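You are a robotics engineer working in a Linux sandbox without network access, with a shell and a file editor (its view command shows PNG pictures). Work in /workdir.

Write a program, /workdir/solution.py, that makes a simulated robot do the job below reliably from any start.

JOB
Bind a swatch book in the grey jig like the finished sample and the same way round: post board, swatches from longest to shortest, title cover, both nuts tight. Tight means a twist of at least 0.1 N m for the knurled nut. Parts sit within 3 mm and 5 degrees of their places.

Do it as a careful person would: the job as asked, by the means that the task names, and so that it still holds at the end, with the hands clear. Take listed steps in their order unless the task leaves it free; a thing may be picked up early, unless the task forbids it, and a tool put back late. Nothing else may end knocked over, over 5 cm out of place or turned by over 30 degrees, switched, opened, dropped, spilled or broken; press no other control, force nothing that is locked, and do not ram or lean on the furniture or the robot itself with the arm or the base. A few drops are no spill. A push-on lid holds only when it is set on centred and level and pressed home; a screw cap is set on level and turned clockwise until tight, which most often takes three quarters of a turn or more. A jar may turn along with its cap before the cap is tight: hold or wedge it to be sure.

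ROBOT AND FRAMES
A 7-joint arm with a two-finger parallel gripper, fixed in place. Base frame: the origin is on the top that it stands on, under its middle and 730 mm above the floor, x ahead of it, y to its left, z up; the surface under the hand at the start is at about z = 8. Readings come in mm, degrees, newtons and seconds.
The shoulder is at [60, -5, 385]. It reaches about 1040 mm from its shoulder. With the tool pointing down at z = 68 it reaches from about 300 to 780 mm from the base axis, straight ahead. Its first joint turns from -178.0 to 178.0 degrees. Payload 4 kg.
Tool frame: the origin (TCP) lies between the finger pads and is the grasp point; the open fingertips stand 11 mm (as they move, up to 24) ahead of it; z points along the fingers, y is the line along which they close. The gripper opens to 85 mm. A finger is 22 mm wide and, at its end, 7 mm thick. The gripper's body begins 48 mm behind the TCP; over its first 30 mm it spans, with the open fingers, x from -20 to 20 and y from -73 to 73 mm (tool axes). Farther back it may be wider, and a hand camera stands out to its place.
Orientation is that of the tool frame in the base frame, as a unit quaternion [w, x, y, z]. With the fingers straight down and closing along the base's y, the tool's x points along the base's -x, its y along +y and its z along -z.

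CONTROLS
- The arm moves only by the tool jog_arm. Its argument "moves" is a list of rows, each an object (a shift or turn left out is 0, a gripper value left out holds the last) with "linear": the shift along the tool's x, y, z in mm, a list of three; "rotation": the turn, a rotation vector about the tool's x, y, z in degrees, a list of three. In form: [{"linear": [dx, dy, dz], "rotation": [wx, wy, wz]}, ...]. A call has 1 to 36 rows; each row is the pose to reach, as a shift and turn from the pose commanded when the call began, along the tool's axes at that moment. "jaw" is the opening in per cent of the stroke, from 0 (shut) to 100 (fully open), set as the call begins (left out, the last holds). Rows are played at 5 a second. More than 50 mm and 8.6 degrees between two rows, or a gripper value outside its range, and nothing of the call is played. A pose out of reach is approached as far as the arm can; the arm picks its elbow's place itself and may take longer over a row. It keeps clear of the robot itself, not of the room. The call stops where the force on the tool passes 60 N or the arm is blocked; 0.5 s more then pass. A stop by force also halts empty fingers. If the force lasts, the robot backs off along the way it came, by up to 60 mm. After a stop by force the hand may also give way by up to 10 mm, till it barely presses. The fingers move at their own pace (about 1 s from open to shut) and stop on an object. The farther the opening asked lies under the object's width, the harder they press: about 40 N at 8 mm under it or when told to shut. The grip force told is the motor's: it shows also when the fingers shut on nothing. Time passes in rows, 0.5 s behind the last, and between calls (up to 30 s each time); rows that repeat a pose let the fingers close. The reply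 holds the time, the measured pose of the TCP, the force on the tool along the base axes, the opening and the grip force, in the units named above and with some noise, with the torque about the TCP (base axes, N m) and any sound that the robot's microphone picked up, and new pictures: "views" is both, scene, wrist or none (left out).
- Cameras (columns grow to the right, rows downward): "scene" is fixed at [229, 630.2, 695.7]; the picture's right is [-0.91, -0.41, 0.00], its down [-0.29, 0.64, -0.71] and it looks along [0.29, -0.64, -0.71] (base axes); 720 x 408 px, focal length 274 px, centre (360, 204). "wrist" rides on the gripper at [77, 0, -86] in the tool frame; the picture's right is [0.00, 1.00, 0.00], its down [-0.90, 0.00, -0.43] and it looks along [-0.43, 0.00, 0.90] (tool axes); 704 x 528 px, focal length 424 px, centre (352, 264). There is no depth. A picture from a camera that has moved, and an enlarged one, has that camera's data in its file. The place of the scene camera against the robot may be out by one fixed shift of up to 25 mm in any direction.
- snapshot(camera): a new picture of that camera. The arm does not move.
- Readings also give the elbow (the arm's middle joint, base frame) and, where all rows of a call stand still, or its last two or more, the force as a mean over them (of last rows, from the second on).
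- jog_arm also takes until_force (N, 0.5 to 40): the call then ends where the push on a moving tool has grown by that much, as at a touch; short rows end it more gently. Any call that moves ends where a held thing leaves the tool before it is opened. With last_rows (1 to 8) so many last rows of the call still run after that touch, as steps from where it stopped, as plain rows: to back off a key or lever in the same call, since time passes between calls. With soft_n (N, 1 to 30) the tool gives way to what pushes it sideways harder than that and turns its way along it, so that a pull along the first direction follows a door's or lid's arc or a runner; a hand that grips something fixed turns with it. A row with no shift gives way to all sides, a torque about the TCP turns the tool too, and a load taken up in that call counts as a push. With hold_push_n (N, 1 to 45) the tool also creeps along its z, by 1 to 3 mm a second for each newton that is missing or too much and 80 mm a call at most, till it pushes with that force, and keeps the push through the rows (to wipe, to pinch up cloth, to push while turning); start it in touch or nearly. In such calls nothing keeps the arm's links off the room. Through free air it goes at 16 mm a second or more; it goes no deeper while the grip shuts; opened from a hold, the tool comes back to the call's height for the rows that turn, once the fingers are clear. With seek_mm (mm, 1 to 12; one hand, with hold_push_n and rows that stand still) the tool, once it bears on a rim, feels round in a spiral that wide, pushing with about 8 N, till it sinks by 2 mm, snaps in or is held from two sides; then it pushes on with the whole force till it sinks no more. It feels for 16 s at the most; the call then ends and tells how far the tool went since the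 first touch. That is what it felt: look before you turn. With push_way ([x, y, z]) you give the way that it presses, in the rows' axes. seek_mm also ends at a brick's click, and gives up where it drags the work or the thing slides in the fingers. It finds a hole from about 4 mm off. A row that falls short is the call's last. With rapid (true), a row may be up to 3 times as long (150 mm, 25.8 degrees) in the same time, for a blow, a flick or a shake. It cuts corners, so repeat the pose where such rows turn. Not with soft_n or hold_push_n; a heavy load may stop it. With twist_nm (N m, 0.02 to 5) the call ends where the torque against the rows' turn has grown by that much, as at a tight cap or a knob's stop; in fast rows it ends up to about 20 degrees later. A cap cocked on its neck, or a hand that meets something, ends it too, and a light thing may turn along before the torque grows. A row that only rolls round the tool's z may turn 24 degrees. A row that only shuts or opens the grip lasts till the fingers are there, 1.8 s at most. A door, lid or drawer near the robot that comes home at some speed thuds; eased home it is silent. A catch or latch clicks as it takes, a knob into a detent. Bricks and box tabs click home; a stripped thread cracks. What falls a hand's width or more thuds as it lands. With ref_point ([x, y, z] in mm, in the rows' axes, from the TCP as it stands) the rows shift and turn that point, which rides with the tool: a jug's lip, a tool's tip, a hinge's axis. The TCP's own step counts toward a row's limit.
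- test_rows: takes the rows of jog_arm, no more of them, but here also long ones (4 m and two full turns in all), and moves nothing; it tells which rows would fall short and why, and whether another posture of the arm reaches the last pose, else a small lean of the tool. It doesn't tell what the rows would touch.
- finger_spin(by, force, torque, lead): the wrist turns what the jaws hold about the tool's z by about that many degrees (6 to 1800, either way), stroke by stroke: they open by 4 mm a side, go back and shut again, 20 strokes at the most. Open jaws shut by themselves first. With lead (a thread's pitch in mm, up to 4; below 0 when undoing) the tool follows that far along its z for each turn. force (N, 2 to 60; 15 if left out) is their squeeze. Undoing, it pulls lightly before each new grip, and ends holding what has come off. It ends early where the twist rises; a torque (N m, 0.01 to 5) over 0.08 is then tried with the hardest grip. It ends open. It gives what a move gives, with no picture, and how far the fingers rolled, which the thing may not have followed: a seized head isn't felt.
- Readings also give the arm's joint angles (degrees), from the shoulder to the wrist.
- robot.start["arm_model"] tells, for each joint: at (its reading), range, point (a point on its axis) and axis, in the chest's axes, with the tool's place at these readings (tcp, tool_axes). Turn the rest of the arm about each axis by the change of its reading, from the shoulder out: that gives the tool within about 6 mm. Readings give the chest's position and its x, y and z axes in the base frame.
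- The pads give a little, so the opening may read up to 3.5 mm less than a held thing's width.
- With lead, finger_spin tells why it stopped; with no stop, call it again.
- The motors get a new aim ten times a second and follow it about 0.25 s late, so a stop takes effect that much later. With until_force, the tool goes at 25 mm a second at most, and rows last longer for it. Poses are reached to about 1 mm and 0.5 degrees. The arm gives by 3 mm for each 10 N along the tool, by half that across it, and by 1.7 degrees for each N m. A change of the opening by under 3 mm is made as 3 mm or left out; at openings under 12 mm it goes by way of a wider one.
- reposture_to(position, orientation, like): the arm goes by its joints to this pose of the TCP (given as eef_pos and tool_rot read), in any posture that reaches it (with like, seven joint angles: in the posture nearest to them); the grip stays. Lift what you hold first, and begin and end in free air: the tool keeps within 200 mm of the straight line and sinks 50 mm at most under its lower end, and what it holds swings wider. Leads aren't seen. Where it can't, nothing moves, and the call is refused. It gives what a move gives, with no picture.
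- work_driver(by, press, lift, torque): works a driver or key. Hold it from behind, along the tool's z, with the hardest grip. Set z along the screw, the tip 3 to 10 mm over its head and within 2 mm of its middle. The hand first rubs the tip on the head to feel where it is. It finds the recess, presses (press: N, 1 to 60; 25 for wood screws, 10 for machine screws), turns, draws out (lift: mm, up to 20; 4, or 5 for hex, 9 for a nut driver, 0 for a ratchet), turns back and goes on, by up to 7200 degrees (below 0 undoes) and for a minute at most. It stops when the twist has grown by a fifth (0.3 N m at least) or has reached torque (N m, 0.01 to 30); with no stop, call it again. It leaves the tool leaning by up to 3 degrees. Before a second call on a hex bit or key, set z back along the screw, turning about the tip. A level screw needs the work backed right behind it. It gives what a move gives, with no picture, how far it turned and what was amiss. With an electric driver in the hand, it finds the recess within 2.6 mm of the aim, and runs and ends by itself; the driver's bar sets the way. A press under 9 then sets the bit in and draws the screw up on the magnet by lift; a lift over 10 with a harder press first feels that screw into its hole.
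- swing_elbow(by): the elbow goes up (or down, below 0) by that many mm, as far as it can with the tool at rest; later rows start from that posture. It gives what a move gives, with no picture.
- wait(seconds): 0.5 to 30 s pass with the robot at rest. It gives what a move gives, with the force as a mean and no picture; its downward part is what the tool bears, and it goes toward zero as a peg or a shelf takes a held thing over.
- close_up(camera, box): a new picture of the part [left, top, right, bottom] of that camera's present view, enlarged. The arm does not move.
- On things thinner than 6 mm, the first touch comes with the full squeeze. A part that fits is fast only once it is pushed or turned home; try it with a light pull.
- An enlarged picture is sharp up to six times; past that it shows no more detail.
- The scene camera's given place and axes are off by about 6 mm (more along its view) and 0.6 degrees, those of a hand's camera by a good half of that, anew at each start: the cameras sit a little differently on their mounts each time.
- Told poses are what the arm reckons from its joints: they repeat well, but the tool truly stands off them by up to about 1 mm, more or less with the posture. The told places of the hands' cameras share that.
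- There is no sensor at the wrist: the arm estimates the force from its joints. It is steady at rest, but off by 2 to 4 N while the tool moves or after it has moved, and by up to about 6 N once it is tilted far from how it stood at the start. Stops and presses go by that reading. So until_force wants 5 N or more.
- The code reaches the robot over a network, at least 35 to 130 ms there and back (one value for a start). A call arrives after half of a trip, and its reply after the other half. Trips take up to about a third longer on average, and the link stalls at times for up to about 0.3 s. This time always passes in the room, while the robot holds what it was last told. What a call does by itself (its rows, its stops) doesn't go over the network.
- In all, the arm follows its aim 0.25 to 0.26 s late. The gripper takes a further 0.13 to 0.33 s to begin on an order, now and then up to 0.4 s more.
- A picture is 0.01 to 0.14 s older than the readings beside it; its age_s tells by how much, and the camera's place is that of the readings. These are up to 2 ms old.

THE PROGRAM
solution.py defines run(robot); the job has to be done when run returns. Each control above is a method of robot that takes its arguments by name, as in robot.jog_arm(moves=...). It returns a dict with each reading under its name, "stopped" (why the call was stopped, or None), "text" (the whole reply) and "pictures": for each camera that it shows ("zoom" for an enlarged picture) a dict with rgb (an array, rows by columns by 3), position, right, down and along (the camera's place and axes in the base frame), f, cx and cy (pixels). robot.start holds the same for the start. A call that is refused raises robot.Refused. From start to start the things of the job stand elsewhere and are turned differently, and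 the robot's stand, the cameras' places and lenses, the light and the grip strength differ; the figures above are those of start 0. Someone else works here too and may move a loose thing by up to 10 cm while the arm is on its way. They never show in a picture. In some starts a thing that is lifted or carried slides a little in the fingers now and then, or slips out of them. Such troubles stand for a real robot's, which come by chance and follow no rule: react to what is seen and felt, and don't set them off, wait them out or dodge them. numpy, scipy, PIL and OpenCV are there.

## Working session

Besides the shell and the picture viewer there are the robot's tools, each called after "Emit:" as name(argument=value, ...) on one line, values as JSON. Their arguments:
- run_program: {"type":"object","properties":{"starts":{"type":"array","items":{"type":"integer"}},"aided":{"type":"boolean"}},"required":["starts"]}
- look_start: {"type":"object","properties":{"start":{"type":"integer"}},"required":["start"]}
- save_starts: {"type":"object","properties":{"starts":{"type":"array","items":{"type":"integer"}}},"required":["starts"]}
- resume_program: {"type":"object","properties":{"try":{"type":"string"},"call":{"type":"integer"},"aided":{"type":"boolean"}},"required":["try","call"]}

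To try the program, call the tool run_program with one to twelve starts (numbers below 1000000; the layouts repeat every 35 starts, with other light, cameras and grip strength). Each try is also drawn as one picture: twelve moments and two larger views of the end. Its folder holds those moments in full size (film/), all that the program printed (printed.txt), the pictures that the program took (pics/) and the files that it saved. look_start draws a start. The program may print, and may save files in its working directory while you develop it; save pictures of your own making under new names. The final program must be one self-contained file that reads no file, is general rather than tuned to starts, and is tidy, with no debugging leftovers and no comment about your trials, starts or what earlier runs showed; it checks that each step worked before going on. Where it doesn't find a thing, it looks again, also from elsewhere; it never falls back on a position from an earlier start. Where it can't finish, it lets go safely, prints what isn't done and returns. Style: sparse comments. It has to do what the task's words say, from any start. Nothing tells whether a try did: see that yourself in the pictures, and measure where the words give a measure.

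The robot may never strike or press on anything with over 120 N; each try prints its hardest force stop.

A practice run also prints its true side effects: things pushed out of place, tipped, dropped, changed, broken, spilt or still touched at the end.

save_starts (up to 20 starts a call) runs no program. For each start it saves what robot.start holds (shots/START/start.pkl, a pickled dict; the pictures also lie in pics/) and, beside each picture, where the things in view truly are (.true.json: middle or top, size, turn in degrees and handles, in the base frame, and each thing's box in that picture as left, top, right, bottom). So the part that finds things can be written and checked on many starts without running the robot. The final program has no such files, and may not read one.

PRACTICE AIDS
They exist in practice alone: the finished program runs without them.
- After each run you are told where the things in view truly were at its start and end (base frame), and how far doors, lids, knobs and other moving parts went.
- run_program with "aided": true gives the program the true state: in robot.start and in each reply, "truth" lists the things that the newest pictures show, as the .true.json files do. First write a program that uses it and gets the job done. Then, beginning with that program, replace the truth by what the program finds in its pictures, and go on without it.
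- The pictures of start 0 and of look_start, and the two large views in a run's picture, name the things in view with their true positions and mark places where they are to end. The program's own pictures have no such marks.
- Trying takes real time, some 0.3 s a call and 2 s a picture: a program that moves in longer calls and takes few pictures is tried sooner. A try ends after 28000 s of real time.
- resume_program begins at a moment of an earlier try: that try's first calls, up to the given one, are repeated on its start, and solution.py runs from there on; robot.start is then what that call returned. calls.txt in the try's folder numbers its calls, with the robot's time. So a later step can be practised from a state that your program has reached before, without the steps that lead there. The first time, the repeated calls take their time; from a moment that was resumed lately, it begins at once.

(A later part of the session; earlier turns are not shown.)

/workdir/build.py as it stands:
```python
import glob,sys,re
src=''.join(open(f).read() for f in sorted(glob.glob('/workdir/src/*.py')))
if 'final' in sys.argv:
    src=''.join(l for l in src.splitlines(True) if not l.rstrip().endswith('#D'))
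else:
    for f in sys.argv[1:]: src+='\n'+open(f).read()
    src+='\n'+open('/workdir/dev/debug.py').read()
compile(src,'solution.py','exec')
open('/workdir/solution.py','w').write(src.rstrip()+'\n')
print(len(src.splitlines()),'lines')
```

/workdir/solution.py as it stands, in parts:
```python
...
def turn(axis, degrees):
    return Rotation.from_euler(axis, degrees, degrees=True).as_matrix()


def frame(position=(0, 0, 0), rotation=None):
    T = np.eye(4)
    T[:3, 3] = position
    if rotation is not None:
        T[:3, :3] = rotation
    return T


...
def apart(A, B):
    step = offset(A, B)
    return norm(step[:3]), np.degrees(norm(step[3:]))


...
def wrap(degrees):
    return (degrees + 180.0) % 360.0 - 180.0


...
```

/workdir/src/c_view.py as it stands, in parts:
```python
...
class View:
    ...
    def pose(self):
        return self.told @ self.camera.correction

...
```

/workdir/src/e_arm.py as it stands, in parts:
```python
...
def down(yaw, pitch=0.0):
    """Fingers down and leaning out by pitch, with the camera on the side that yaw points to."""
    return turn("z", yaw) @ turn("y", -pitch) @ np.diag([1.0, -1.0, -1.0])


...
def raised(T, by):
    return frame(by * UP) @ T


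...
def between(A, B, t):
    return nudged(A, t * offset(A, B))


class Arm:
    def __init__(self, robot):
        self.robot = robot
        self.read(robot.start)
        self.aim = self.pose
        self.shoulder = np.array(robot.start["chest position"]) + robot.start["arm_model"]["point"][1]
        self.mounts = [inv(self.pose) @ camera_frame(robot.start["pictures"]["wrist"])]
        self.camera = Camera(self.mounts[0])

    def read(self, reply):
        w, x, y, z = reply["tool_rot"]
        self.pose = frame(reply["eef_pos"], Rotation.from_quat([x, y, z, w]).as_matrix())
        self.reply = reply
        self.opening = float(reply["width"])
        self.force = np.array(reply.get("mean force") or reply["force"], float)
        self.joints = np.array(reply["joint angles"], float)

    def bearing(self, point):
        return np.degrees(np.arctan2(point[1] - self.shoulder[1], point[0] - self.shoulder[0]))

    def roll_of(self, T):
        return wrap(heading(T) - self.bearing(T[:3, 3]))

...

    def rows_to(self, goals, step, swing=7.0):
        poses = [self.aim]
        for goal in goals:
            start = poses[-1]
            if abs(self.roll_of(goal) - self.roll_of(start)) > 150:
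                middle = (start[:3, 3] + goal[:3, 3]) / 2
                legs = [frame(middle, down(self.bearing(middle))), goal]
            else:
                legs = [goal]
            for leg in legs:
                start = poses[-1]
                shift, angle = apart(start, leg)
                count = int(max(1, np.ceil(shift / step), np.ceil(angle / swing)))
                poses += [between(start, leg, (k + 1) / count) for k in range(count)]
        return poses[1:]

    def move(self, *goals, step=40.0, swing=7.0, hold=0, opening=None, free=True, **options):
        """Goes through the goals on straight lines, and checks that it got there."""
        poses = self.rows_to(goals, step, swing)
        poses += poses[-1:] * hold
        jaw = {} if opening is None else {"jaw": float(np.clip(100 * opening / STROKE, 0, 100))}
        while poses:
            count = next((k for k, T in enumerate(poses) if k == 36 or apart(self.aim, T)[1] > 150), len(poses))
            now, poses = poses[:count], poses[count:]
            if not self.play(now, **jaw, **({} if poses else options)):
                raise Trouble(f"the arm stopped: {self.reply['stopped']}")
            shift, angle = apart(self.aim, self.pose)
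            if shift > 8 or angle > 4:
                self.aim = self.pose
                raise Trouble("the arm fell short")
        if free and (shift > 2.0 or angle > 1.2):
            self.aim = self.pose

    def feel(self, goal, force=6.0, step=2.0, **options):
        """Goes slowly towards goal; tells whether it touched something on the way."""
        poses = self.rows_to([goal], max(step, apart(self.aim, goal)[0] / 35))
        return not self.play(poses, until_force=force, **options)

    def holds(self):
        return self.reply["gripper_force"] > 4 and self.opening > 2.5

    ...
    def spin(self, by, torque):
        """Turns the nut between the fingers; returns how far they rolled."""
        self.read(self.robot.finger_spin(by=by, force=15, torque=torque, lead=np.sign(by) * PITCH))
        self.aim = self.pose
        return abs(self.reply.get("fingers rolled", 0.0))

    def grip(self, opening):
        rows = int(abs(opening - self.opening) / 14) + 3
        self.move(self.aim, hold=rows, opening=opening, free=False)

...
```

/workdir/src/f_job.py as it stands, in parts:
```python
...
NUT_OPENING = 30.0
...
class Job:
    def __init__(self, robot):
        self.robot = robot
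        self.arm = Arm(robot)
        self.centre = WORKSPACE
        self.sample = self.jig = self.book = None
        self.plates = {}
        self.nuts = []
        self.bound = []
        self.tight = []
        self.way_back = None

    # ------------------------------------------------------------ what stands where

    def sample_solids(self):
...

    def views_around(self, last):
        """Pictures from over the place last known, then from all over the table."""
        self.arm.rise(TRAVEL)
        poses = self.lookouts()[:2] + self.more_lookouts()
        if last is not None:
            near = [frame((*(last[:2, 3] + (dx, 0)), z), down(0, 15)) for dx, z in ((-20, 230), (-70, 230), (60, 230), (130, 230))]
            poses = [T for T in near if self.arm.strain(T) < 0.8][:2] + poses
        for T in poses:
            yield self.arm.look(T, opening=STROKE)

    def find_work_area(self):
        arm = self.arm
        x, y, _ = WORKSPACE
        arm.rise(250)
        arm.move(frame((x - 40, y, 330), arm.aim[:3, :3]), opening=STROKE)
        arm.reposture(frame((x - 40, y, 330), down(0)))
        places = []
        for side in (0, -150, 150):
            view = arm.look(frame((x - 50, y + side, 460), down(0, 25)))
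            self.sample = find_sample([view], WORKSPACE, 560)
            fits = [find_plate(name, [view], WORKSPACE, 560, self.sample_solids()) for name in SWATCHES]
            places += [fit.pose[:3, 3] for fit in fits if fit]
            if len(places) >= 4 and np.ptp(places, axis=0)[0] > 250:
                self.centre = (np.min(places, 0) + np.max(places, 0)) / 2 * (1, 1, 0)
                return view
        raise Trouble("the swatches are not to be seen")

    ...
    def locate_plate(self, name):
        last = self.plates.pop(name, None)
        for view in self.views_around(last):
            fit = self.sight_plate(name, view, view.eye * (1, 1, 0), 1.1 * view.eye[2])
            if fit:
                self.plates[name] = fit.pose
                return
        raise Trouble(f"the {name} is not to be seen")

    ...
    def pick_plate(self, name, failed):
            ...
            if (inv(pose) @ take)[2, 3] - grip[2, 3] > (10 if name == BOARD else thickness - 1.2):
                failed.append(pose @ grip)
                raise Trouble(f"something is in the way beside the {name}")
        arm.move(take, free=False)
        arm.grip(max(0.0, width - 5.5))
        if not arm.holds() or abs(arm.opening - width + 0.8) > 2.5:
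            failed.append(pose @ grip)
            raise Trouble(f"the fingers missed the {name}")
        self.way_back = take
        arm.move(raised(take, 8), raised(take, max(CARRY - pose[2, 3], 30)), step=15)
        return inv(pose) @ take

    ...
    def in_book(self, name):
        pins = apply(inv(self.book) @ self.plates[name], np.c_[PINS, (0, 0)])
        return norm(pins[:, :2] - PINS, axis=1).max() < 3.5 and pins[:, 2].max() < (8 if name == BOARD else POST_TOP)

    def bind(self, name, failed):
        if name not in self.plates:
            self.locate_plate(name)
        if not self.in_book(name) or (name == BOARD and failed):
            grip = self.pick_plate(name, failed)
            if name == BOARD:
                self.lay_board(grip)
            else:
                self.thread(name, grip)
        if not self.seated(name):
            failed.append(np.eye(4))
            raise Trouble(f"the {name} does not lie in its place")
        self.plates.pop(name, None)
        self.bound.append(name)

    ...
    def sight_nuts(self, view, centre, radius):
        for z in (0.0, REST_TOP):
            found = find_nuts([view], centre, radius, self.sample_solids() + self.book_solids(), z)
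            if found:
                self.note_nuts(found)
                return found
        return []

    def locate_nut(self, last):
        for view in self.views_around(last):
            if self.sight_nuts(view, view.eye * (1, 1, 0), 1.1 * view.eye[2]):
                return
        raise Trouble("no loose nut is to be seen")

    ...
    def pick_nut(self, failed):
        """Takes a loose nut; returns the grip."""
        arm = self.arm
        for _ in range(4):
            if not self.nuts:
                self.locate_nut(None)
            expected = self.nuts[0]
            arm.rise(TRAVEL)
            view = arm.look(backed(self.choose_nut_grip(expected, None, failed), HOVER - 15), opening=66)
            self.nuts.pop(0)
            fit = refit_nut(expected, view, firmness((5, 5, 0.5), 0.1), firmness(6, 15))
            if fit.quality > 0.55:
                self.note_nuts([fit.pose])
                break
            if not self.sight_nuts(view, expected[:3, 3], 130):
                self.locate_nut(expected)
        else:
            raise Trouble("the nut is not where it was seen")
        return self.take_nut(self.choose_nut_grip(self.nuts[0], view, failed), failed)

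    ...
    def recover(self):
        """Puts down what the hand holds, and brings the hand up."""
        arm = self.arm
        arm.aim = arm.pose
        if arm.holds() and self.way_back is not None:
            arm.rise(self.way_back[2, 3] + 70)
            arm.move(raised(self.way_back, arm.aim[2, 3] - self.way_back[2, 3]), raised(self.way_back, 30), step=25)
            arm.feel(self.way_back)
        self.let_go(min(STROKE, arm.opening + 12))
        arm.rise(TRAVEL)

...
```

```bash
cd /workdir; python3 - <<'E'
p='/workdir/src/e_arm.py'; s=open(p).read()
a=s.index('    def rows_to('); b=s.index('    def move(')
s=s[:a]+'''    def rows_to(self, goals, step, swing=7.0):
        legs = list(goals)
        # A long roll has to go the way that the last joint allows.
        roll = self.joints[6] + wrap(self.roll_of(self.aim) - self.joints[6])
        needed = self.roll_of(legs[0]) - roll
        if abs(needed) > 120:
            legs = [frame((1 - t) * self.aim[:3, 3] + t * legs[0][:3, 3], turn("z", t * needed) @ self.aim[:3, :3])
                    for t in (1 / 3, 2 / 3)] + legs
        poses = [self.aim]
        for leg in legs:
            start = poses[-1]
            shift, angle = apart(start, leg)
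            count = int(max(1, np.ceil(shift / step), np.ceil(angle / swing)))
            poses += [between(start, leg, (k + 1) / count) for k in range(count)]
        return poses[1:]

'''+s[b:]
s=s.replace('''        self.aim = self.pose
        return abs(self.reply.get("fingers rolled", 0.0))
''','''        self.aim = self.pose
''').replace('"""Turns the nut between the fingers; returns how far they rolled."""\n        ','')
open(p,'w').write(s)
p='/workdir/src/f_job.py'; s=open(p).read()
s=s.replace('''        arm = self.arm
        arm.grip(0)
        if not arm.holds():''','''        arm = self.arm
        place = arm.aim[:3, 3]
        arm.grip(NUT_OPENING + 2)
        arm.move(frame(place, down(arm.bearing(place) + 10)))
        arm.grip(0)
        if not arm.holds():''')
s=s.replace('''        self.way_back = None

    # ---''','''        self.way_back = None
        self.lost = None

    # ---''',1)
s=s.replace('''    def views_around(self, last):''','''    def views_around(self):''').replace('''        if last is not None:
            near = [frame((*(last[:2, 3] + (dx, 0)), z), down(0, 15)) for dx, z in ((-20, 230), (-70, 230), (60, 230), (130, 230))]
''','''        if self.lost is not None:
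            near = [frame((*(self.lost[:2, 3] + (dx, 0)), 230), down(0, 15)) for dx in (-20, -70, 60, 130, -130, 190)]
''').replace('"""Pictures from over the place last known, then from all over the table."""','"""Pictures from over the place where a thing was lost, then from all over the table."""')
s=s.replace('''        last = self.plates.pop(name, None)
        for view in self.views_around(last):''','''        self.lost = self.plates.pop(name, self.lost)
        for view in self.views_around():''')
s=s.replace('''    def locate_nut(self, last):
        for view in self.views_around(last):''','''    def locate_nut(self):
        for view in self.views_around():''')
s=s.replace("self.locate_nut(None)","self.locate_nut()")
s=s.replace('''            if not self.sight_nuts(view, expected[:3, 3], 130):
                self.locate_nut(expected)
''','''            if not self.sight_nuts(view, expected[:3, 3], 130):
                self.lost = expected
''')
s=s.replace('''        self.way_back = take
        arm.move(raised(take, 8)''','''        self.way_back = take
        del self.plates[name]
        arm.move(raised(take, 8)''')
s=s.replace('''            arm.feel(self.way_back)
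''','''            arm.feel(self.way_back)
        self.lost = arm.pose
''')
s=s.replace("        if not self.in_book(name) or (name == BOARD and failed):","        if not self.in_book(name) or (name == BOARD and failed):")
open(p,'w').write(s)
E
python3 build.py; python3 -m pyflakes solution.py 2>/dev/null | head
```

```text
1584 lines
```

Emit:
run_program(starts=[0,3,14,16], aided=true)

```text
start 0: the program ran to its end; ended at 817 s after 248 calls; force stops 0; side effects: none; picture: runs/012_start0/film.png
truly, at the start (base frame, mm): post board middle [552.0, 199.0, 30.0], turned 36.0 degrees; paper swatch middle [272.0, 31.0, 10.0], turned -175.0 degrees; paper swatch middle [755.0, 125.0, 10.0], turned 177.0 degrees; paper swatch middle [258.0, 199.0, 10.0], turned -175.0 degrees; paper swatch middle [747.0, -43.0, 10.0], turned 177.0 degrees; paper swatch middle [280.0, -53.0, 10.0], turned -175.0 degrees; paper swatch middle [759.0, 209.0, 10.0], turned 177.0 degrees; paper swatch middle [751.0, 41.0, 10.0], turned 177.0 degrees; title cover middle [265.0, 115.0, 10.0], turned -175.0 degrees; knurled nut middle [842.0, 277.0, 6.0], turned 6.0 degrees; knurled nut middle [426.0, 139.0, 6.0], turned -161.0 degrees; finished sample middle [485.0, -157.0, 37.0], turned 156.0 degrees; second left window handle middle [285.0, -329.0, 447.0], turned to 0.0 degrees (shut 0.0, open 90.0); second left window sash middle [539.0, -403.0, 585.0], turned to 0.0 degrees (shut 0.0, open 80.0)
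truly, at the end (base frame, mm): post board middle [530.0, 40.0, 31.0], turned 180.0 degrees; paper swatch middle [535.0, 40.0, 13.0], turned 180.0 degrees; paper swatch middle [540.0, 40.0, 18.0], turned 180.0 degrees; paper swatch middle [545.0, 40.0, 22.0], turned 180.0 degrees; paper swatch middle [550.0, 40.0, 27.0], turned 179.0 degrees; paper swatch middle [555.0, 40.0, 31.0], turned 180.0 degrees; paper swatch middle [560.0, 40.0, 36.0], turned 180.0 degrees; paper swatch middle [565.0, 40.0, 40.0], turned 179.0 degrees; title cover middle [570.0, 40.0, 44.0], turned 179.0 degrees; knurled nut middle [539.0, 25.0, 51.0], turned -36.0 degrees; knurled nut middle [601.0, 25.0, 51.0], turned 161.0 degrees; finished sample middle [485.0, -157.0, 37.0], turned 156.0 degrees; slat rest middle [513.0, 227.0, 4.0], turned 179.0 degrees; slat rest middle [753.0, 83.0, 4.0], turned 177.0 degrees; slat rest middle [269.0, 73.0, 4.0], turned -175.0 degrees
truly, parts that move: second left window handle turns from 0 (shut) to 90 (open) degrees: 0 at the start, 0 to 0 on the way, 0 at the end; second left window sash turns from 0 (shut) to 80 (open) degrees: 0 at the start, 0 to 0 on the way, 0 at the end
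The swatch book is bound and both nuts are tight.

start 3: the program ran to its end; ended at 805 s after 235 calls; force stops 0; side effects: none; picture: runs/012_start3/film.png
truly, at the start (base frame, mm): post board middle [499.0, 169.0, 31.0], turned -94.0 degrees; paper swatch middle [301.0, 128.0, 10.0], turned 171.0 degrees; paper swatch middle [777.0, 148.0, 10.0], turned 170.0 degrees; paper swatch middle [328.0, 294.0, 10.0], turned 171.0 degrees; paper swatch middle [748.0, -18.0, 10.0], turned 170.0 degrees; paper swatch middle [287.0, 45.0, 10.0], turned 171.0 degrees; paper swatch middle [792.0, 230.0, 10.0], turned 170.0 degrees; paper swatch middle [763.0, 65.0, 10.0], turned 170.0 degrees; title cover middle [315.0, 211.0, 10.0], turned 171.0 degrees; knurled nut middle [654.0, 114.0, 6.0], turned 163.0 degrees; knurled nut middle [608.0, 81.0, 6.0], turned -171.0 degrees; slat rest middle [308.0, 170.0, 4.0], turned 171.0 degrees; slat rest middle [530.0, 320.0, 4.0], turned -180.0 degrees; finished sample middle [530.0, -52.0, 37.0], turned -165.0 degrees; second left window handle middle [285.0, -229.0, 447.0], turned to 0.0 degrees (shut 0.0, open 90.0)
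truly, at the end (base frame, mm): post board middle [530.0, 140.0, 31.0], turned 180.0 degrees; paper swatch middle [535.0, 140.0, 13.0], turned 180.0 degrees; paper swatch middle [539.0, 140.0, 18.0], turned 180.0 degrees; paper swatch middle [545.0, 140.0, 22.0], turned 180.0 degrees; paper swatch middle [550.0, 140.0, 27.0], turned 180.0 degrees; paper swatch middle [555.0, 140.0, 31.0], turned 179.0 degrees; paper swatch middle [560.0, 140.0, 36.0], turned 179.0 degrees; paper swatch middle [565.0, 140.0, 40.0], turned 179.0 degrees; title cover middle [570.0, 140.0, 44.0], turned 179.0 degrees; knurled nut middle [601.0, 125.0, 51.0], turned 126.0 degrees; knurled nut middle [539.0, 125.0, 51.0], turned 82.0 degrees; finished sample middle [530.0, -52.0, 37.0], turned -165.0 degrees; slat rest middle [530.0, 320.0, 4.0], turned -180.0 degrees; slat rest middle [770.0, 106.0, 4.0], turned 170.0 degrees; slat rest middle [308.0, 170.0, 4.0], turned 171.0 degrees
truly, parts that move: second left window handle turns from 0 (shut) to 90 (open) degrees: 0 at the start, 0 to 0 on the way, 0 at the end; second left window sash turns from 0 (shut) to 80 (open) degrees: 0 at the start, 0 to 0 on the way, 0 at the end
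The swatch book is bound and both nuts are tight.

start 14: the program ran to its end; ended at 938 s after 252 calls; force stops 0; side effects: none; picture: runs/012_start14/film.png
truly, at the start (base frame, mm): post board middle [448.0, -40.0, 31.0], turned -161.0 degrees; paper swatch middle [265.0, -208.0, 10.0], turned 179.0 degrees; paper swatch middle [710.0, -46.0, 10.0], turned -178.0 degrees; paper swatch middle [267.0, -40.0, 10.0], turned 179.0 degrees; paper swatch middle [715.0, -214.0, 10.0], turned -178.0 degrees; paper swatch middle [264.0, -292.0, 10.0], turned 179.0 degrees; paper swatch middle [707.0, 38.0, 10.0], turned -178.0 degrees; paper swatch middle [712.0, -130.0, 10.0], turned -178.0 degrees; title cover middle [266.0, -124.0, 10.0], turned 179.0 degrees; knurled nut middle [429.0, 62.0, 6.0], turned 28.0 degrees; knurled nut middle [583.0, 58.0, 6.0], turned -164.0 degrees; second left window handle middle [285.0, -529.0, 447.0], turned to 0.0 degrees (shut 0.0, open 90.0); finished sample middle [630.0, -338.0, 37.0], turned 178.0 degrees; second left window sash middle [539.0, -603.0, 585.0], turned to 0.0 degrees (shut 0.0, open 80.0); slat rest middle [266.0, -166.0, 4.0], turned 179.0 degrees; slat rest middle [502.0, -18.0, 4.0], turned -176.0 degrees
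truly, at the end (base frame, mm): post board middle [530.0, -160.0, 31.0], turned 180.0 degrees; paper swatch middle [535.0, -160.0, 13.0], turned 180.0 degrees; paper swatch middle [540.0, -160.0, 18.0], turned 180.0 degrees; paper swatch middle [545.0, -161.0, 22.0], turned 180.0 degrees; paper swatch middle [550.0, -160.0, 27.0], turned 180.0 degrees; paper swatch middle [555.0, -160.0, 31.0], turned 180.0 degrees; paper swatch middle [560.0, -160.0, 36.0], turned -180.0 degrees; paper swatch middle [565.0, -160.0, 40.0], turned 180.0 degrees; title cover middle [570.0, -160.0, 44.0], turned 180.0 degrees; knurled nut middle [539.0, -175.0, 51.0], turned 6.0 degrees; knurled nut middle [601.0, -175.0, 51.0], turned 167.0 degrees; slat rest middle [502.0, -18.0, 4.0], turned -176.0 degrees; finished sample middle [630.0, -338.0, 37.0], turned 178.0 degrees; slat rest middle [711.0, -88.0, 4.0], turned -178.0 degrees; slat rest middle [266.0, -166.0, 4.0], turned 179.0 degrees
truly, parts that move: second left window handle turns from 0 (shut) to 90 (open) degrees: 0 at the start, 0 to 0 on the way, 0 at the end; second left window sash turns from 0 (shut) to 80 (open) degrees: 0 at the start, 0 to 0 on the way, 0 at the end
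The swatch book is bound and both nuts are tight.

start 16: the program ran to its end; ended at 839 s after 349 calls; force stops 0; side effects: none; picture: runs/012_start16/film.png
truly, at the start (base frame, mm): post board middle [463.0, 252.0, 29.0], turned 13.0 degrees; paper swatch middle [207.0, 152.0, 10.0], turned 165.0 degrees; paper swatch middle [702.0, 177.0, 10.0], turned -178.0 degrees; paper swatch middle [250.0, 315.0, 10.0], turned 165.0 degrees; paper swatch middle [709.0, 9.0, 10.0], turned -178.0 degrees; paper swatch middle [185.0, 71.0, 10.0], turned 165.0 degrees; paper swatch middle [699.0, 261.0, 10.0], turned -178.0 degrees; paper swatch middle [706.0, 93.0, 10.0], turned -178.0 degrees; title cover middle [229.0, 233.0, 10.0], turned 165.0 degrees; knurled nut middle [750.0, 347.0, 6.0], turned -5.0 degrees; knurled nut middle [602.0, 307.0, 6.0], turned 172.0 degrees; finished sample middle [456.0, 13.0, 37.0], turned 153.0 degrees; slat rest middle [436.0, 297.0, 4.0], turned -168.0 degrees; slat rest middle [218.0, 193.0, 4.0], turned 165.0 degrees; slat rest middle [704.0, 135.0, 4.0], turned -178.0 degrees
truly, at the end (base frame, mm): post board middle [480.0, 140.0, 31.0], turned 180.0 degrees; paper swatch middle [484.0, 140.0, 13.0], turned -180.0 degrees; paper swatch middle [490.0, 140.0, 18.0], turned -180.0 degrees; paper swatch middle [495.0, 139.0, 22.0], turned -180.0 degrees; paper swatch middle [500.0, 140.0, 27.0], turned 180.0 degrees; paper swatch middle [505.0, 139.0, 31.0], turned 180.0 degrees; paper swatch middle [510.0, 140.0, 36.0], turned 180.0 degrees; paper swatch middle [515.0, 140.0, 40.0], turned 180.0 degrees; title cover middle [520.0, 140.0, 44.0], turned 180.0 degrees; knurled nut middle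 [520.0, 152.0, 51.0], turned -144.0 degrees; knurled nut middle [551.0, 125.0, 51.0], turned 121.0 degrees; slat rest middle [436.0, 297.0, 4.0], turned -168.0 degrees; finished sample middle [456.0, 13.0, 37.0], turned 153.0 degrees; slat rest middle [218.0, 193.0, 4.0], turned 165.0 degrees; slat rest middle [704.0, 135.0, 4.0], turned -178.0 degrees
truly, parts that move: second left window sash turns from 0 (shut) to 80 (open) degrees: 0 at the start, 0 to 0 on the way, 0 at the end
Stopped because no loose nut is to be seen. Not done: nut.
```

```bash
cd /workdir/runs; for d in 012*; do echo == $d; grep "TROUBLE\|real\|Error" $d/log.txt | cut -c1-200; done
```

```text
== 012_start0
## TROUBLE ('yellow swatch',) the arm stopped: stopped in row 1: the held thing left the tool; the commanded pose is now the measured one
## real 1110
== 012_start14
## TROUBLE ('pink swatch',) the pink swatch has moved
## TROUBLE (0,) the nut is not down on the cover
## real 1505
== 012_start16
## TROUBLE (0,) the arm stopped: stopped in row 7: the held thing left the tool; the commanded pose is now the measured one
## TROUBLE (1,) the nut does not go onto the post
## TROUBLE (1,) no loose nut is to be seen
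## TROUBLE (1,) no loose nut is to be seen
## TROUBLE (1,) no loose nut is to be seen
## TROUBLE (1,) no loose nut is to be seen
## TROUBLE (1,) no loose nut is to be seen
## TROUBLE (1,) no loose nut is to be seen
## real 993
== 012_start3
## real 1156
```

```bash
cd /workdir; cat > dev/lv.sh <<'E'
#!/bin/bash
# lv.sh run from_pattern before after
f=/workdir/runs/$1/log.txt
grep -v "^    plate\|^    nut\|^    jig\|^    sample\|TEXT stopped\|TRUTH ('\(slat\|second\|finished\)" $f | sed -e "s/jog_arm {'moves': /jog {/; s/ M \[[^]]*\]//; s/'views': 'wrist'/V/; s/; the commanded pose.*//; s/the force on the tool changed by as much as was asked/force/" | grep -m${5:-1} -B$3 -A$4 -- "$2" | cut -c1-190
E
chmod +x dev/lv.sh; dev/lv.sh 012_start0 TROUBLE 12 22; echo; dev/lv.sh 012_start14 "TROUBLE ('pink" 8 16
```

```text
## grip yellow swatch [-21.39   0.    19.29 180.    -4.     0.  ] 0.5
84 jog {9, 'jaw': 77.5, V} t 190.3 [736.0, -43.8, 152.4] F [0.5, -0.7, 2.0] w 66.4 0.2 q [-11, 63, -18, 52, 17, 64, -7] 
## hover yellow swatch [766.29 -43.13   8.41   0.68  -0.09  -2.86] 0.95
85 jog {6, 'jaw': 77.5, V} t 192.1 [743.1, -42.4, 52.3] F [-0.5, -1.3, 0.2] w 66.4 0.2 q [-10, 72, -18, 51, 19, 56, -8] 
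## close yellow swatch [766.17 -43.3    7.99   0.29  -0.17  -2.87] 0.95
86 jog {1} t 193.0 [743.6, -42.4, 42.1] F [-2.8, 0.3, 0.0] w 66.4 0.1 q [-10, 73, -17, 51, 20, 55, -9] 
87 jog {6, 'until_force': 6.0} t 194.7 [744.9, -42.5, 25.0] F [-0.1, -0.3, 2.4] w 66.4 0.0 q [-9, 74, -16, 50, 20, 54, -9] 
88 jog {1} t 195.5 [744.7, -42.7, 27.9] F [-0.6, 0.2, -0.3] w 66.4 0.1 q [-10, 74, -16, 50, 20, 54, -9] 
89 jog {5, 'jaw': 56.9} t 197.7 [744.7, -42.7, 27.9] F [-0.6, 0.3, -0.2] w 54.0 23.3 q [-10, 74, -16, 50, 20, 54, -9] 
90 jog {6} t 199.4 [744.3, -41.6, 103.6] F [-0.5, -1.0, 1.8] w 54.0 0.1 q [-10, 67, -17, 50, 18, 60, -8] 
91 jog {14, V} t 200.1 [738.6, -38.8, 103.9] F [0.9, 0.6, 1.9] w 48.9 0.1 q [-10, 66, -17, 53, 18, 59, -9] stopped in row 1: the held thing left the tool
      TRUTH ('paper swatch', (134.0, 54.0, 4.0)) ([745.0, -42.0, 10.0], 177.0, 0, [8.0, 13.0])
## TROUBLE ('yellow swatch',) the arm stopped: stopped in row 1: the held thing left the tool
92 jog {4, 'jaw': 71.5} t 201.9 [738.6, -39.0, 103.7] F [-0.9, -1.8, -0.3] w 60.8 0.1 q [-10, 66, -17, 53, 18, 59, -9] 
93 jog {2} t 202.8 [739.2, -39.1, 119.7] F [-1.0, -1.1, -0.8] w 60.8 0.1 q [-10, 65, -17, 52, 18, 60, -8] 
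94 jog {1} t 203.6 [738.5, -39.0, 134.9] F [0.1, -0.8, -0.2] w 60.8 0.1 q [-10, 64, -17, 52, 18, 62, -8] 
95 jog {6, 'jaw': 100.0, V} t 205.3 [718.6, -39.3, 229.9] F [0.1, -0.6, -0.1] w 84.8 0.1 q [-13, 48, -19, 71, 18, 49, -8] 
## grip yellow swatch [-26.     0.    18.99 180.     0.     0.  ] 0.4
96 jog {6, 'jaw': 77.5, V} t 207.4 [738.8, -41.1, 153.1] F [1.0, 0.6, -1.0] w 65.9 0.1 q [-9, 66, -16, 43, 16, 72, -6] 
## hover yellow swatch [765.19 -42.41   8.28   0.14  -0.29  -2.69] 0.93
97 jog {6, 'jaw': 77.5, V} t 209.2 [738.9, -41.1, 51.2] F [0.8, 1.8, 1.8] w 65.9 0.2 q [-8, 74, -15, 45, 16, 62, -6] 
## close yellow swatch [765.2  -42.33   7.85   0.13  -0.2   -2.69] 0.93
98 jog {1} t 210.1 [739.5, -41.2, 41.4] F [-1.3, -1.0, 0.8] w 65.9 0.1 q [-9, 75, -17, 44, 18, 62, -7] 
99 jog {6, 'until_force': 6.0} t 211.9 [739.6, -41.1, 24.3] F [-0.7, -0.9, 0.8] w 65.9 0.0 q [-9, 77, -16, 44, 18, 61, -7] 
100 jog {1} t 212.6 [739.2, -41.3, 27.0] F [0.7, -0.3, 0.6] w 65.9 0.0 q [-9, 76, -16, 44, 18, 61, -7] 
101 jog {5, 'jaw': 56.9} t 214.6 [739.4, -41.7, 27.5] F [2.2, -0.5, 0.2] w 54.0 23.6 q [-9, 76, -16, 44, 18, 62, -7] 
102 jog {6} t 216.3 [739.8, -41.7, 103.4] F [-1.4, -1.2, -0.3] w 54.0 23.8 q [-9, 70, -17, 44, 17, 68, -6] 
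103 jog {14, V} t 219.7 [513.8, 85.4, 103.7] F [-0.8, -1.2, 1.4] w 54.0 23.1 q [1, 46, -14, 103, 19, 33, -28] 
      TRUTH ('paper swatch', (134.0, 54.0, 4.0)) ([520.0, 85.0, 86.0], 180.0, 0, [84.0, 89.0])
## held yellow swatch [ -25.82   -0.05   19.67 -179.98   -0.29    0.08] 0.75
## posts [ 0.19 -0.12  0.09 -0.16  0.05 -0.05] 0.83 0.85 61
104 jog {3} t 221.1 [544.2, 40.9, 92.3] F [-2.1, 0.8, 0.6] w 54.0 23.3 q [-5, 50, -15, 98, 20, 34, -21] 
105 jog {4, V} t 222.4 [544.5, 40.2, 79.1] F [-1.5, 0.5, 4.3] w 54.0 23.7 q [-4, 51, -14, 98, 20, 33, -22] 
      TRUTH ('paper swatch', (134.0, 54.0, 4.0)) ([551.0, 40.0, 62.0], 180.0, 0, [60.0, 64.0])
## held yellow swatch [-25.83  -0.09  19.59 179.99  -0.23   0.05] 0.83

      TRUTH ('paper swatch', (124.0, 54.0, 4.0)) ([556.0, -159.0, 31.0], -180.0, 0, [29.0, 34.0])
## seated orange swatch [ 0.78  0.68  1.32  0.05 -0.31  0.11] 0.72
128 jog {1} t 291.1 [556.1, -159.8, 135.0] F [0.1, 2.1, -0.8] w 85.3 0.0 q [-8, 44, 18, 100, -28, 33, 43] 
## grip pink swatch [-10.     0.    18.99 180.     0.     0.  ] 0.2
129 jog {10, 'jaw': 77.5, V} t 293.8 [707.5, 36.3, 152.4] F [1.7, 1.6, -1.0] w 66.0 0.0 q [12, 61, 25, 55, -24, 68, 12] 
## hover pink swatch [717.88  38.13   8.9   -1.43  -2.97   2.  ] 0.64
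130 jog {6, 'jaw': 77.5, V} t 297.5 [705.3, 39.0, 51.2] F [2.0, 1.9, 0.1] w 66.0 0.2 q [14, 67, 23, 63, -25, 51, 13] 
## close pink swatch [717.45  38.39   8.57  -1.46  -2.24   2.36] 0.35
## TROUBLE ('pink swatch',) the pink swatch has moved
131 jog {4, 'jaw': 91.5} t 299.5 [705.4, 39.0, 51.3] F [2.0, 1.9, 0.1] w 78.0 0.1 q [14, 67, 23, 63, -25, 51, 13] 
132 jog {2} t 300.6 [705.7, 38.8, 66.5] F [0.9, 1.0, -1.7] w 78.0 0.0 q [14, 66, 23, 63, -25, 52, 12] 
133 jog {3} t 302.0 [705.5, 38.6, 135.5] F [1.0, 0.6, 0.7] w 78.0 0.1 q [15, 60, 26, 62, -24, 59, 12] 
## grip pink swatch [-10.     0.    18.99 180.     0.     0.  ] 0.2
134 jog {4, 'jaw': 77.5, V} t 303.4 [700.5, 40.5, 152.3] F [2.4, 0.6, -0.2] w 66.0 0.1 q [16, 58, 26, 63, -24, 60, 12] 
## hover pink swatch [717.62  38.01   8.77  -0.07  -0.1    1.94] 0.64
135 jog {6, 'jaw': 77.5, V} t 307.2 [707.3, 37.5, 51.9] F [2.4, 1.4, 0.2] w 66.0 0.0 q [12, 69, 23, 58, -25, 57, 12] 
## close pink swatch [717.59  38.05   8.43  -0.16  -0.06   1.94] 0.47
136 jog {1} t 308.4 [707.6, 37.1, 41.1] F [1.5, 0.3, -0.9] w 66.0 0.0 q [12, 70, 22, 57, -25, 57, 12] 
137 jog {6, 'until_force': 6.0} t 310.2 [707.5, 37.9, 24.8] F [1.9, 0.9, 0.9] w 66.0 0.1 q [13, 72, 23, 57, -27, 56, 13] 
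138 jog {1} t 311.0 [707.4, 37.7, 27.7] F [0.8, 0.6, -0.3] w 66.0 0.1 q [13, 72, 23, 57, -27, 56, 13] 
139 jog {5, 'jaw': 56.9} t 313.8 [707.4, 37.7, 27.6] F [0.9, 0.7, 0.1] w 54.1 19.1 q [13, 72, 23, 57, -27, 56, 13] 
140 jog {6} t 315.6 [707.0, 37.6, 102.9] F [1.5, 0.9, 0.7] w 54.1 19.5 q [13, 65, 24, 58, -24, 62, 12] 
141 jog {13, V} t 318.8 [530.6, -115.6, 103.4] F [0.1, 0.9, -1.1] w 54.1 18.7 q [-1, 48, 21, 99, -25, 37, 36] 
      TRUTH ('paper swatch', (114.0, 54.0, 4.0)) ([530.0, -116.0, 86.0], -180.0, 0, [84.0, 89.0])
## held pink swatch [ -9.87   0.11  19.23 179.93  -0.12   0.05] 0.81
```

```bash
cd /workdir; dev/lv.sh 012_start14 "TROUBLE (0" 22 22 | grep -v "TRUTH ('p"; echo;  dev/lv.sh 012_start16 "TROUBLE (0" 8 14| grep -v "TRUTH ('p"; echo; dev/lv.sh 012_start16 "TROUBLE (1" 62 14| grep -v "TRUTH ('p"
```

```text
203 finger_spin {'by': 1800, 'force': 15, 'torque': 0.2, 'lead': np.float64(1.0)} t 602.3 [601.0, -175.7, 72.6] F [1.4, 2.3, 0.0] w 29.9 0.1 q [-12, 57, 12, 81, -16, 43, -34] it turns too ha
      TEXT fingers rolled: 360.0 | strokes: 5 | stopped: it turns too hard, or the strokes slip, at about 0.23 N m
204 jog {4, 'jaw': 37.6} t 603.7 [601.0, -175.7, 72.6] F [1.4, 2.2, 0.0] w 33.3 0.1 q [-12, 57, 12, 81, -16, 43, -34] 
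205 jog {9} t 606.1 [601.4, -176.0, 73.3] F [1.6, 2.0, -1.4] w 33.3 0.0 q [-19, 57, -2, 80, 2, 43, 10] 
206 jog {6, 'jaw': 0.0} t 608.3 [600.9, -175.5, 72.9] F [1.9, 2.9, -0.9] w 19.2 20.0 q [-19, 57, -2, 80, 2, 43, 10] 
207 jog {17} t 612.3 [601.2, -175.9, 72.9] F [0.0, 2.2, -0.7] w 19.5 20.0 q [-12, 58, 11, 80, -14, 44, -29] 
208 jog {5, 'jaw': 39.9} t 614.3 [601.2, -175.9, 72.8] F [0.4, 1.6, -1.8] w 34.1 0.0 q [-12, 58, 11, 80, -14, 44, -30] 
209 jog {2} t 615.3 [600.3, -175.8, 87.6] F [-0.2, 0.9, -0.2] w 34.1 0.1 q [-12, 56, 11, 80, -13, 46, -30] 
210 jog {1} t 616.1 [600.8, -175.6, 105.1] F [1.3, 2.1, -1.0] w 34.1 0.0 q [-12, 54, 12, 80, -13, 47, -30] 
211 jog {12, 'jaw': 70.4, V} t 619.1 [601.8, -174.7, 115.9] F [-0.4, 1.3, -0.6] w 60.1 0.1 q [-18, 56, -1, 72, 3, 56, 15] 
      TRUTH ('title cover', (94.0, 54.0, 3.0)) ([569.0, -160.0, 44.0], -180.0, 0, [42.0, 45.0])
      TRUTH ('knurled nut', (20.0, 19.0, 11.0)) ([429.0, 62.0, 6.0], 28.0, 0, [0.0, 11.0])
      TRUTH ('knurled nut', (20.0, 19.0, 11.0)) ([601.0, -175.0, 51.0], 168.0, 0, [45.0, 56.0])
## posts [ 2.47  0.13  3.38 -0.38 -0.27  0.06] 0.87 0.0 0
## nut height [-1.08 -0.89  2.79  0.11 -0.1  -0.  ] 0.79
## TROUBLE (0,) the nut is not down on the cover
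212 jog {4, 'jaw': 84.6} t 621.1 [601.8, -174.7, 115.9] F [-0.4, 1.3, -0.7] w 72.0 0.1 q [-18, 56, -1, 72, 3, 56, 15] 
213 jog {2} t 622.1 [601.9, -174.9, 131.4] F [0.7, 1.8, 0.1] w 72.0 0.0 q [-18, 55, -1, 72, 3, 58, 15] 
214 jog {1} t 622.9 [601.6, -174.6, 135.2] F [0.9, 2.0, 0.4] w 72.0 0.1 q [-18, 54, -1, 72, 3, 58, 15] 
215 jog {4, 'jaw': 70.4, V} t 624.3 [601.0, -175.4, 115.4] F [0.1, 0.6, -0.5] w 60.1 0.1 q [-18, 56, -2, 73, 3, 56, 16] 
## posts [-0.5  -0.25  0.67 -0.21 -0.14 -0.05] 0.91 0.0 0
## nut height [ 0.26 -0.49  0.04  0.01  0.14  0.  ] 0.85
216 jog {3, 'jaw': 39.9} t 625.7 [601.4, -174.7, 101.8] F [1.0, 1.2, -0.8] w 34.1 0.1 q [-20, 54, -2, 80, 2, 46, 16] 
217 jog {1} t 626.5 [601.6, -175.5, 85.6] F [1.0, 1.3, -0.4] w 34.1 0.0 q [-20, 56, -2, 80, 3, 44, 16] 
218 jog {7, 'until_force': 6.0} t 628.5 [601.8, -175.2, 71.6] F [1.5, 2.9, 0.4] w 34.1 0.0 q [-19, 58, -2, 80, 3, 43, 16] 
219 finger_spin {'by': 1800, 'force': 15, 'torque': 0.2, 'lead': np.float64(1.0)} t 675.8 [601.4, -174.1, 72.0] F [0.6, 1.5, -1.3] w 30.7 0.1 q [-7, 58, 21, 80, -25, 46, -59] it turns too ha
      TEXT fingers rolled: 423.0 | strokes: 5 | stopped: it turns too hard, or the strokes slip, at about 0.24 N m
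220 jog {4, 'jaw': 37.6} t 677.2 [601.4, -174.1, 72.0] F [0.5, 1.5, -1.4] w 30.7 0.1 q [-7, 58, 21, 80, -25, 46, -59] 
221 jog {13} t 680.4 [600.9, -175.1, 71.5] F [0.9, 1.6, -0.9] w 30.7 0.1 q [-18, 58, -1, 80, 1, 43, 10] 
222 jog {6, 'jaw': 0.0} t 682.8 [601.1, -175.0, 71.8] F [1.1, 1.2, -0.4] w 19.5 20.1 q [-18, 57, -1, 80, 1, 43, 10] 
223 jog {17} t 686.8 [601.0, -174.3, 71.7] F [-0.9, 0.1, 0.1] w 19.5 19.3 q [-12, 58, 12, 80, -14, 44, -28] 
224 jog {5, 'jaw': 39.9} t 688.9 [601.1, -174.0, 71.6] F [1.0, 1.5, -0.2] w 33.5 0.1 q [-12, 58, 12, 80, -14, 44, -29] 
225 jog {2} t 689.9 [601.2, -174.3, 87.4] F [1.2, 2.5, -1.5] w 34.1 0.0 q [-11, 56, 12, 80, -14, 45, -29] 
226 jog {1} t 690.7 [601.3, -174.1, 104.8] F [0.8, 2.2, -0.9] w 33.5 0.1 q [-11, 54, 12, 80, -14, 47, -29] 
227 jog {12, 'jaw': 70.4, V} t 693.7 [601.6, -174.7, 115.5] F [0.9, 1.4, 0.3] w 59.5 0.1 q [-17, 56, -1, 72, 2, 56, 16] 

## nut grip [744.48 343.54  28.11 180.   -16.    27.01] 9.8
193 jog {1, 'jaw': 42.3} t 366.5 [745.3, 344.2, 133.4] F [-1.3, -0.4, 0.2] w 36.0 0.2 q [22, 68, -14, 44, 16, 53, -6] 
194 jog {6, V} t 368.3 [738.3, 341.0, 52.7] F [0.9, -0.3, 0.7] w 36.0 0.1 q [22, 74, -12, 47, 16, 44, -7] 
## close nut [750.21 346.52  -0.02  -0.     0.    -0.  ] 0.93
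195 jog {3, 'jaw': 35.2} t 369.6 [740.5, 342.5, 42.7] F [-0.1, -1.1, 0.9] w 30.1 0.1 q [23, 75, -12, 46, 16, 44, -7] 
196 jog {7, 'until_force': 6.0} t 371.6 [744.8, 344.3, 27.7] F [-1.6, -0.7, 1.4] w 30.1 0.1 q [23, 77, -12, 44, 16, 44, -7] 
197 jog {5, 'jaw': 16.3} t 374.0 [744.8, 344.4, 27.8] F [-1.6, -0.7, 1.5] w 18.9 31.7 q [23, 77, -12, 44, 16, 44, -7] 
198 jog {7} t 376.1 [745.1, 344.3, 111.5] F [-0.3, -0.3, 1.9] w 13.6 0.2 q [22, 70, -13, 44, 15, 51, -6] stopped in row 7: the held thing left the tool
## TROUBLE (0,) the arm stopped: stopped in row 7: the held thing left the tool
199 jog {4, 'jaw': 30.0} t 377.7 [745.1, 344.3, 111.5] F [-0.4, -0.3, 1.9] w 25.7 0.2 q [22, 70, -13, 44, 15, 51, -6] 
200 jog {2} t 378.7 [745.1, 344.3, 126.8] F [-1.4, 0.4, 1.0] w 25.7 0.0 q [22, 69, -13, 44, 14, 53, -6] 
201 jog {1} t 379.4 [744.7, 343.9, 134.7] F [-2.1, 0.5, -0.4] w 25.7 0.1 q [22, 68, -13, 43, 14, 54, -6] 
## nut grip [602.37 307.17  26.39 180.     0.    29.94] 0.0
202 jog {7, 'jaw': 77.5, V} t 381.5 [602.2, 307.5, 136.6] F [1.2, -1.8, 1.0] w 65.7 0.1 q [23, 58, -14, 64, 13, 59, -7] 
## nut grip [602.81 306.98  26.34 180.     0.    29.91] 0.0
203 jog {1, 'jaw': 42.3} t 383.1 [602.3, 307.4, 136.4] F [1.2, -1.6, 1.0] w 36.3 0.1 q [23, 59, -14, 64, 13, 59, -7] 
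204 jog {6, V} t 384.9 [602.8, 307.5, 52.7] F [-1.2, -1.5, 1.5] w 36.3 0.2 q [24, 66, -12, 64, 14, 51, -8] 
## close nut [602.72 307.06   0.06  -0.01   0.     0.  ] 0.9
205 jog {3, 'jaw': 35.2} t 386.2 [602.4, 307.4, 42.7] F [-0.9, -0.4, 0.3] w 29.4 0.1 q [24, 67, -12, 64, 14, 50, -8] 
206 jog {7, 'until_force': 6.0} t 388.2 [602.6, 307.2, 26.4] F [0.5, -1.1, 0.7] w 29.4 0.0 q [24, 68, -12, 64, 14, 49, -8] 
207 jog {5, 'jaw': 16.3} t 390.4 [602.4, 307.2, 26.3] F [0.6, -1.1, 0.9] w 19.2 32.6 q [24, 68, -12, 64, 14, 49, -8] 
208 jog {7} t 392.4 [601.7, 307.6, 110.4] F [-0.6, -1.6, -0.3] w 19.2 32.0 q [24, 61, -13, 64, 13, 56, -7] 
209 jog {11, V} t 395.2 [551.0, 125.4, 104.5] F [-0.2, -1.1, 1.0] w 19.2 32.5 q [10, 49, -7, 94, 8, 38, -21] 

252 jog {4, V} t 642.2 [489.0, 125.2, 84.3] F [-1.2, -2.2, 2.1] w 18.9 32.1 q [17, 46, 1, 107, -2, 27, -14] 
      TRUTH ('knurled nut', (20.0, 19.0, 11.0)) ([488.0, 125.0, 63.0], -144.0, 180, [57.0, 68.0])
## held nut [ -0.34   0.02  26.34 179.99  -0.27   0.  ] 0.89
253 jog {2} t 643.4 [488.7, 125.2, 82.8] F [-1.0, -0.9, -0.3] w 18.9 31.8 q [17, 46, 2, 107, -2, 26, -15] 
254 jog {7, 'until_force': 6.0} t 645.4 [489.7, 125.1, 74.4] F [-1.0, -1.5, -0.9] w 18.9 31.9 q [17, 48, 2, 107, -2, 25, -15] 
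255 jog {4, V} t 646.7 [489.7, 125.1, 74.6] F [-1.1, -1.5, -0.8] w 18.9 31.7 q [17, 48, 2, 107, -2, 25, -15] 
      TRUTH ('knurled nut', (20.0, 19.0, 11.0)) ([489.0, 125.0, 53.0], -144.0, 180, [48.0, 59.0])
      TRUTH ('knurled nut', (20.0, 19.0, 11.0)) ([551.0, 125.0, 51.0], 121.0, 0, [45.0, 56.0])
## held nut [ -0.26   0.01  26.45 179.99  -0.29   0.  ] 0.89
## nut at 40.19636851527917 False
256 jog {4, V} t 648.2 [490.1, 124.9, 84.2] F [-0.4, -1.0, 0.2] w 18.9 32.1 q [17, 46, 2, 107, -2, 26, -15] 
      TRUTH ('knurled nut', (20.0, 19.0, 11.0)) ([490.0, 125.0, 63.0], -144.0, 180, [57.0, 69.0])
## held nut [ -0.1    0.02  26.62 179.99  -0.05   0.  ] 0.9
257 jog {2} t 649.3 [490.5, 124.8, 82.9] F [-0.5, -1.3, 0.2] w 18.9 31.9 q [17, 47, 1, 106, -2, 27, -14] 
258 jog {7, 'until_force': 6.0} t 651.3 [490.3, 125.1, 74.6] F [-0.1, -1.9, 0.4] w 18.9 32.4 q [17, 48, 1, 106, -2, 26, -14] 
259 jog {4, V} t 652.7 [490.3, 125.1, 74.9] F [-0.1, -1.9, 0.5] w 18.9 31.9 q [17, 48, 1, 106, -2, 26, -14] 
      TRUTH ('title cover', (94.0, 54.0, 3.0)) ([521.0, 140.0, 44.0], 180.0, 0, [42.0, 45.0])
      TRUTH ('knurled nut', (20.0, 19.0, 11.0)) ([490.0, 125.0, 54.0], -144.0, 180, [48.0, 59.0])
      TRUTH ('knurled nut', (20.0, 19.0, 11.0)) ([551.0, 125.0, 51.0], 121.0, 0, [45.0, 56.0])
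## held nut [ -0.15   0.02  26.55 179.99  -0.14   0.  ] 0.89
## nut at 40.52513000793829 False
260 jog {4, V} t 654.2 [488.0, 124.6, 84.6] F [-1.3, -0.4, 1.9] w 18.9 32.5 q [17, 46, 1, 107, -2, 27, -14] 
      TRUTH ('knurled nut', (20.0, 19.0, 11.0)) ([488.0, 125.0, 63.0], -144.0, 180, [58.0, 69.0])
## held nut [ -0.26   0.02  26.4  179.99  -0.05   0.  ] 0.88
261 jog {2} t 655.3 [488.1, 124.5, 82.4] F [-1.7, -1.4, 2.0] w 18.9 31.7 q [17, 47, 1, 107, -2, 27, -14] 
262 jog {7, 'until_force': 6.0} t 657.2 [488.5, 125.0, 74.6] F [1.4, -1.4, 1.8] w 18.9 31.8 q [17, 48, 1, 107, -2, 26, -14] 
263 jog {4, V} t 658.6 [488.5, 125.0, 74.6] F [1.0, -1.2, 1.5] w 18.9 31.8 q [17, 48, 1, 107, -2, 26, -14] 
      TRUTH ('title cover', (94.0, 54.0, 3.0)) ([520.0, 140.0, 44.0], 180.0, 0, [42.0, 45.0])
      TRUTH ('knurled nut', (20.0, 19.0, 11.0)) ([488.0, 125.0, 53.0], -144.0, 180, [48.0, 59.0])
      TRUTH ('knurled nut', (20.0, 19.0, 11.0)) ([551.0, 125.0, 51.0], 121.0, 0, [45.0, 56.0])
## held nut [ -0.19   0.01  26.49 179.99  -0.08   0.  ] 0.88
## nut at 40.170339509099534 False
264 jog {4, V} t 660.1 [489.2, 126.1, 85.0] F [-1.5, -0.9, 1.2] w 18.9 32.3 q [17, 46, 1, 107, -2, 27, -14] 
      TRUTH ('knurled nut', (20.0, 19.0, 11.0)) ([489.0, 126.0, 64.0], -144.0, 180, [58.0, 69.0])
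## held nut [ -0.24   0.02  26.44 179.99  -0.14   0.  ] 0.89
265 jog {2} t 661.2 [489.3, 126.1, 82.6] F [-1.1, 0.6, 1.0] w 18.9 32.1 q [17, 47, 1, 107, -2, 27, -14] 
266 jog {7, 'until_force': 6.0} t 663.2 [489.2, 125.6, 75.1] F [-0.3, -1.3, 0.6] w 18.9 31.4 q [17, 48, 1, 107, -2, 26, -14] 
267 jog {4, V} t 664.7 [489.3, 125.6, 75.3] F [-0.2, -1.2, 0.7] w 18.9 31.1 q [17, 48, 1, 107, -2, 26, -14] 
      TRUTH ('knurled nut', (20.0, 19.0, 11.0)) ([489.0, 126.0, 54.0], -144.0, 180, [48.0, 59.0])
      TRUTH ('knurled nut', (20.0, 19.0, 11.0)) ([551.0, 125.0, 51.0], 121.0, 0, [45.0, 56.0])
## held nut [ -0.13   0.01  26.63 179.99  -0.25   0.  ] 0.88
## nut at 40.633811113123635 False
268 jog {4, V} t 666.2 [489.6, 124.1, 84.9] F [-0.6, -1.0, 0.2] w 18.9 31.7 q [17, 46, 2, 107, -2, 26, -14] 
      TRUTH ('knurled nut', (20.0, 19.0, 11.0)) ([489.0, 124.0, 64.0], -144.0, 180, [58.0, 69.0])
## held nut [ -0.1    0.02  26.64 179.99  -0.15   0.  ] 0.89
269 jog {2} t 667.2 [489.3, 124.0, 82.8] F [-0.9, -0.7, 0.9] w 18.9 32.1 q [17, 47, 2, 107, -2, 26, -14] 
270 jog {7, 'until_force': 6.0} t 669.2 [489.5, 124.3, 74.9] F [-0.8, -0.5, 0.0] w 18.9 32.3 q [17, 48, 2, 107, -2, 25, -14] 
271 jog {4, V} t 670.6 [489.5, 124.3, 75.1] F [-0.8, -0.6, 0.1] w 18.9 32.0 q [17, 48, 2, 107, -2, 25, -14] 
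      TRUTH ('knurled nut', (20.0, 19.0, 11.0)) ([489.0, 124.0, 54.0], -144.0, 180, [48.0, 59.0])
      TRUTH ('knurled nut', (20.0, 19.0, 11.0)) ([551.0, 125.0, 51.0], 121.0, 0, [45.0, 56.0])
## held nut [ -0.17   0.01  26.55 179.99  -0.2    0.  ] 0.89
## nut at 40.86333891218942 False
## TROUBLE (1,) the nut does not go onto the post
272 jog {3} t 671.9 [489.2, 123.7, 142.4] F [-1.6, -0.6, 1.0] w 18.9 31.8 q [17, 39, 2, 106, -2, 35, -14] 
273 jog {4} t 673.3 [521.3, 152.0, 101.8] F [-1.0, -1.1, -0.3] w 18.9 32.2 q [19, 47, 1, 99, -2, 34, -16] 
274 jog {15, 'until_force': 6.0} t 677.3 [520.7, 151.3, 73.8] F [-1.7, -1.0, 1.3] w 18.9 32.0 q [19, 50, 1, 99, -3, 31, -16] stopped in row 15: force
275 jog {4, 'jaw': 36.3} t 678.9 [520.7, 151.3, 73.8] F [-1.8, -1.0, 0.8] w 31.3 0.2 q [19, 50, 1, 99, -3, 31, -16] 
276 jog {2} t 679.9 [520.8, 151.8, 89.1] F [-1.0, -0.3, 0.4] w 31.3 0.0 q [19, 48, 1, 99, -2, 33, -16] 
277 jog {2} t 680.9 [520.4, 151.2, 134.8] F [-1.4, -1.6, 1.7] w 31.3 0.0 q [19, 43, 2, 98, -2, 38, -16] 
278 jog {6, 'jaw': 100.0, V} t 682.7 [501.2, 150.6, 229.9] F [0.8, -0.9, 0.5] w 85.2 0.2 q [28, 26, 8, 113, 3, 28, -24] 
      TRUTH ('knurled nut', (20.0, 19.0, 11.0)) ([520.0, 152.0, 51.0], -144.0, 180, [45.0, 56.0])
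279 jog {5, 'jaw': 100.0, V} t 684.6 [451.9, 150.4, 230.2] F [0.1, -0.4, -0.4] w 85.2 0.0 q [33, 21, 10, 121, 5, 25, -29] 
280 jog {9, 'jaw': 100.0, V} t 687.4 [432.8, 132.6, 440.2] F [-0.8, 0.9, -0.3] w 85.2 0.1 q [39, -4, 10, 109, 15, 54, -36] 
281 jog {9, 'jaw': 100.0, V} t 690.4 [612.7, 135.2, 299.9] F [-1.0, -0.2, 1.1] w 85.2 0.1 q [26, 26, 12, 99, 3, 31, -19] 
282 jog {7, 'jaw': 100.0, V} t 692.8 [612.5, 245.7, 240.6] F [-0.3, -0.4, -0.2] w 85.2 0.1 q [37, 38, 14, 89, 1, 36, -28] 
283 jog {9, 'jaw': 100.0, V} t 695.5 [612.4, 26.1, 240.0] F [-0.9, 0.3, 0.2] w 85.2 0.0 q [6, 31, 4, 102, -2, 27, -1] 
```

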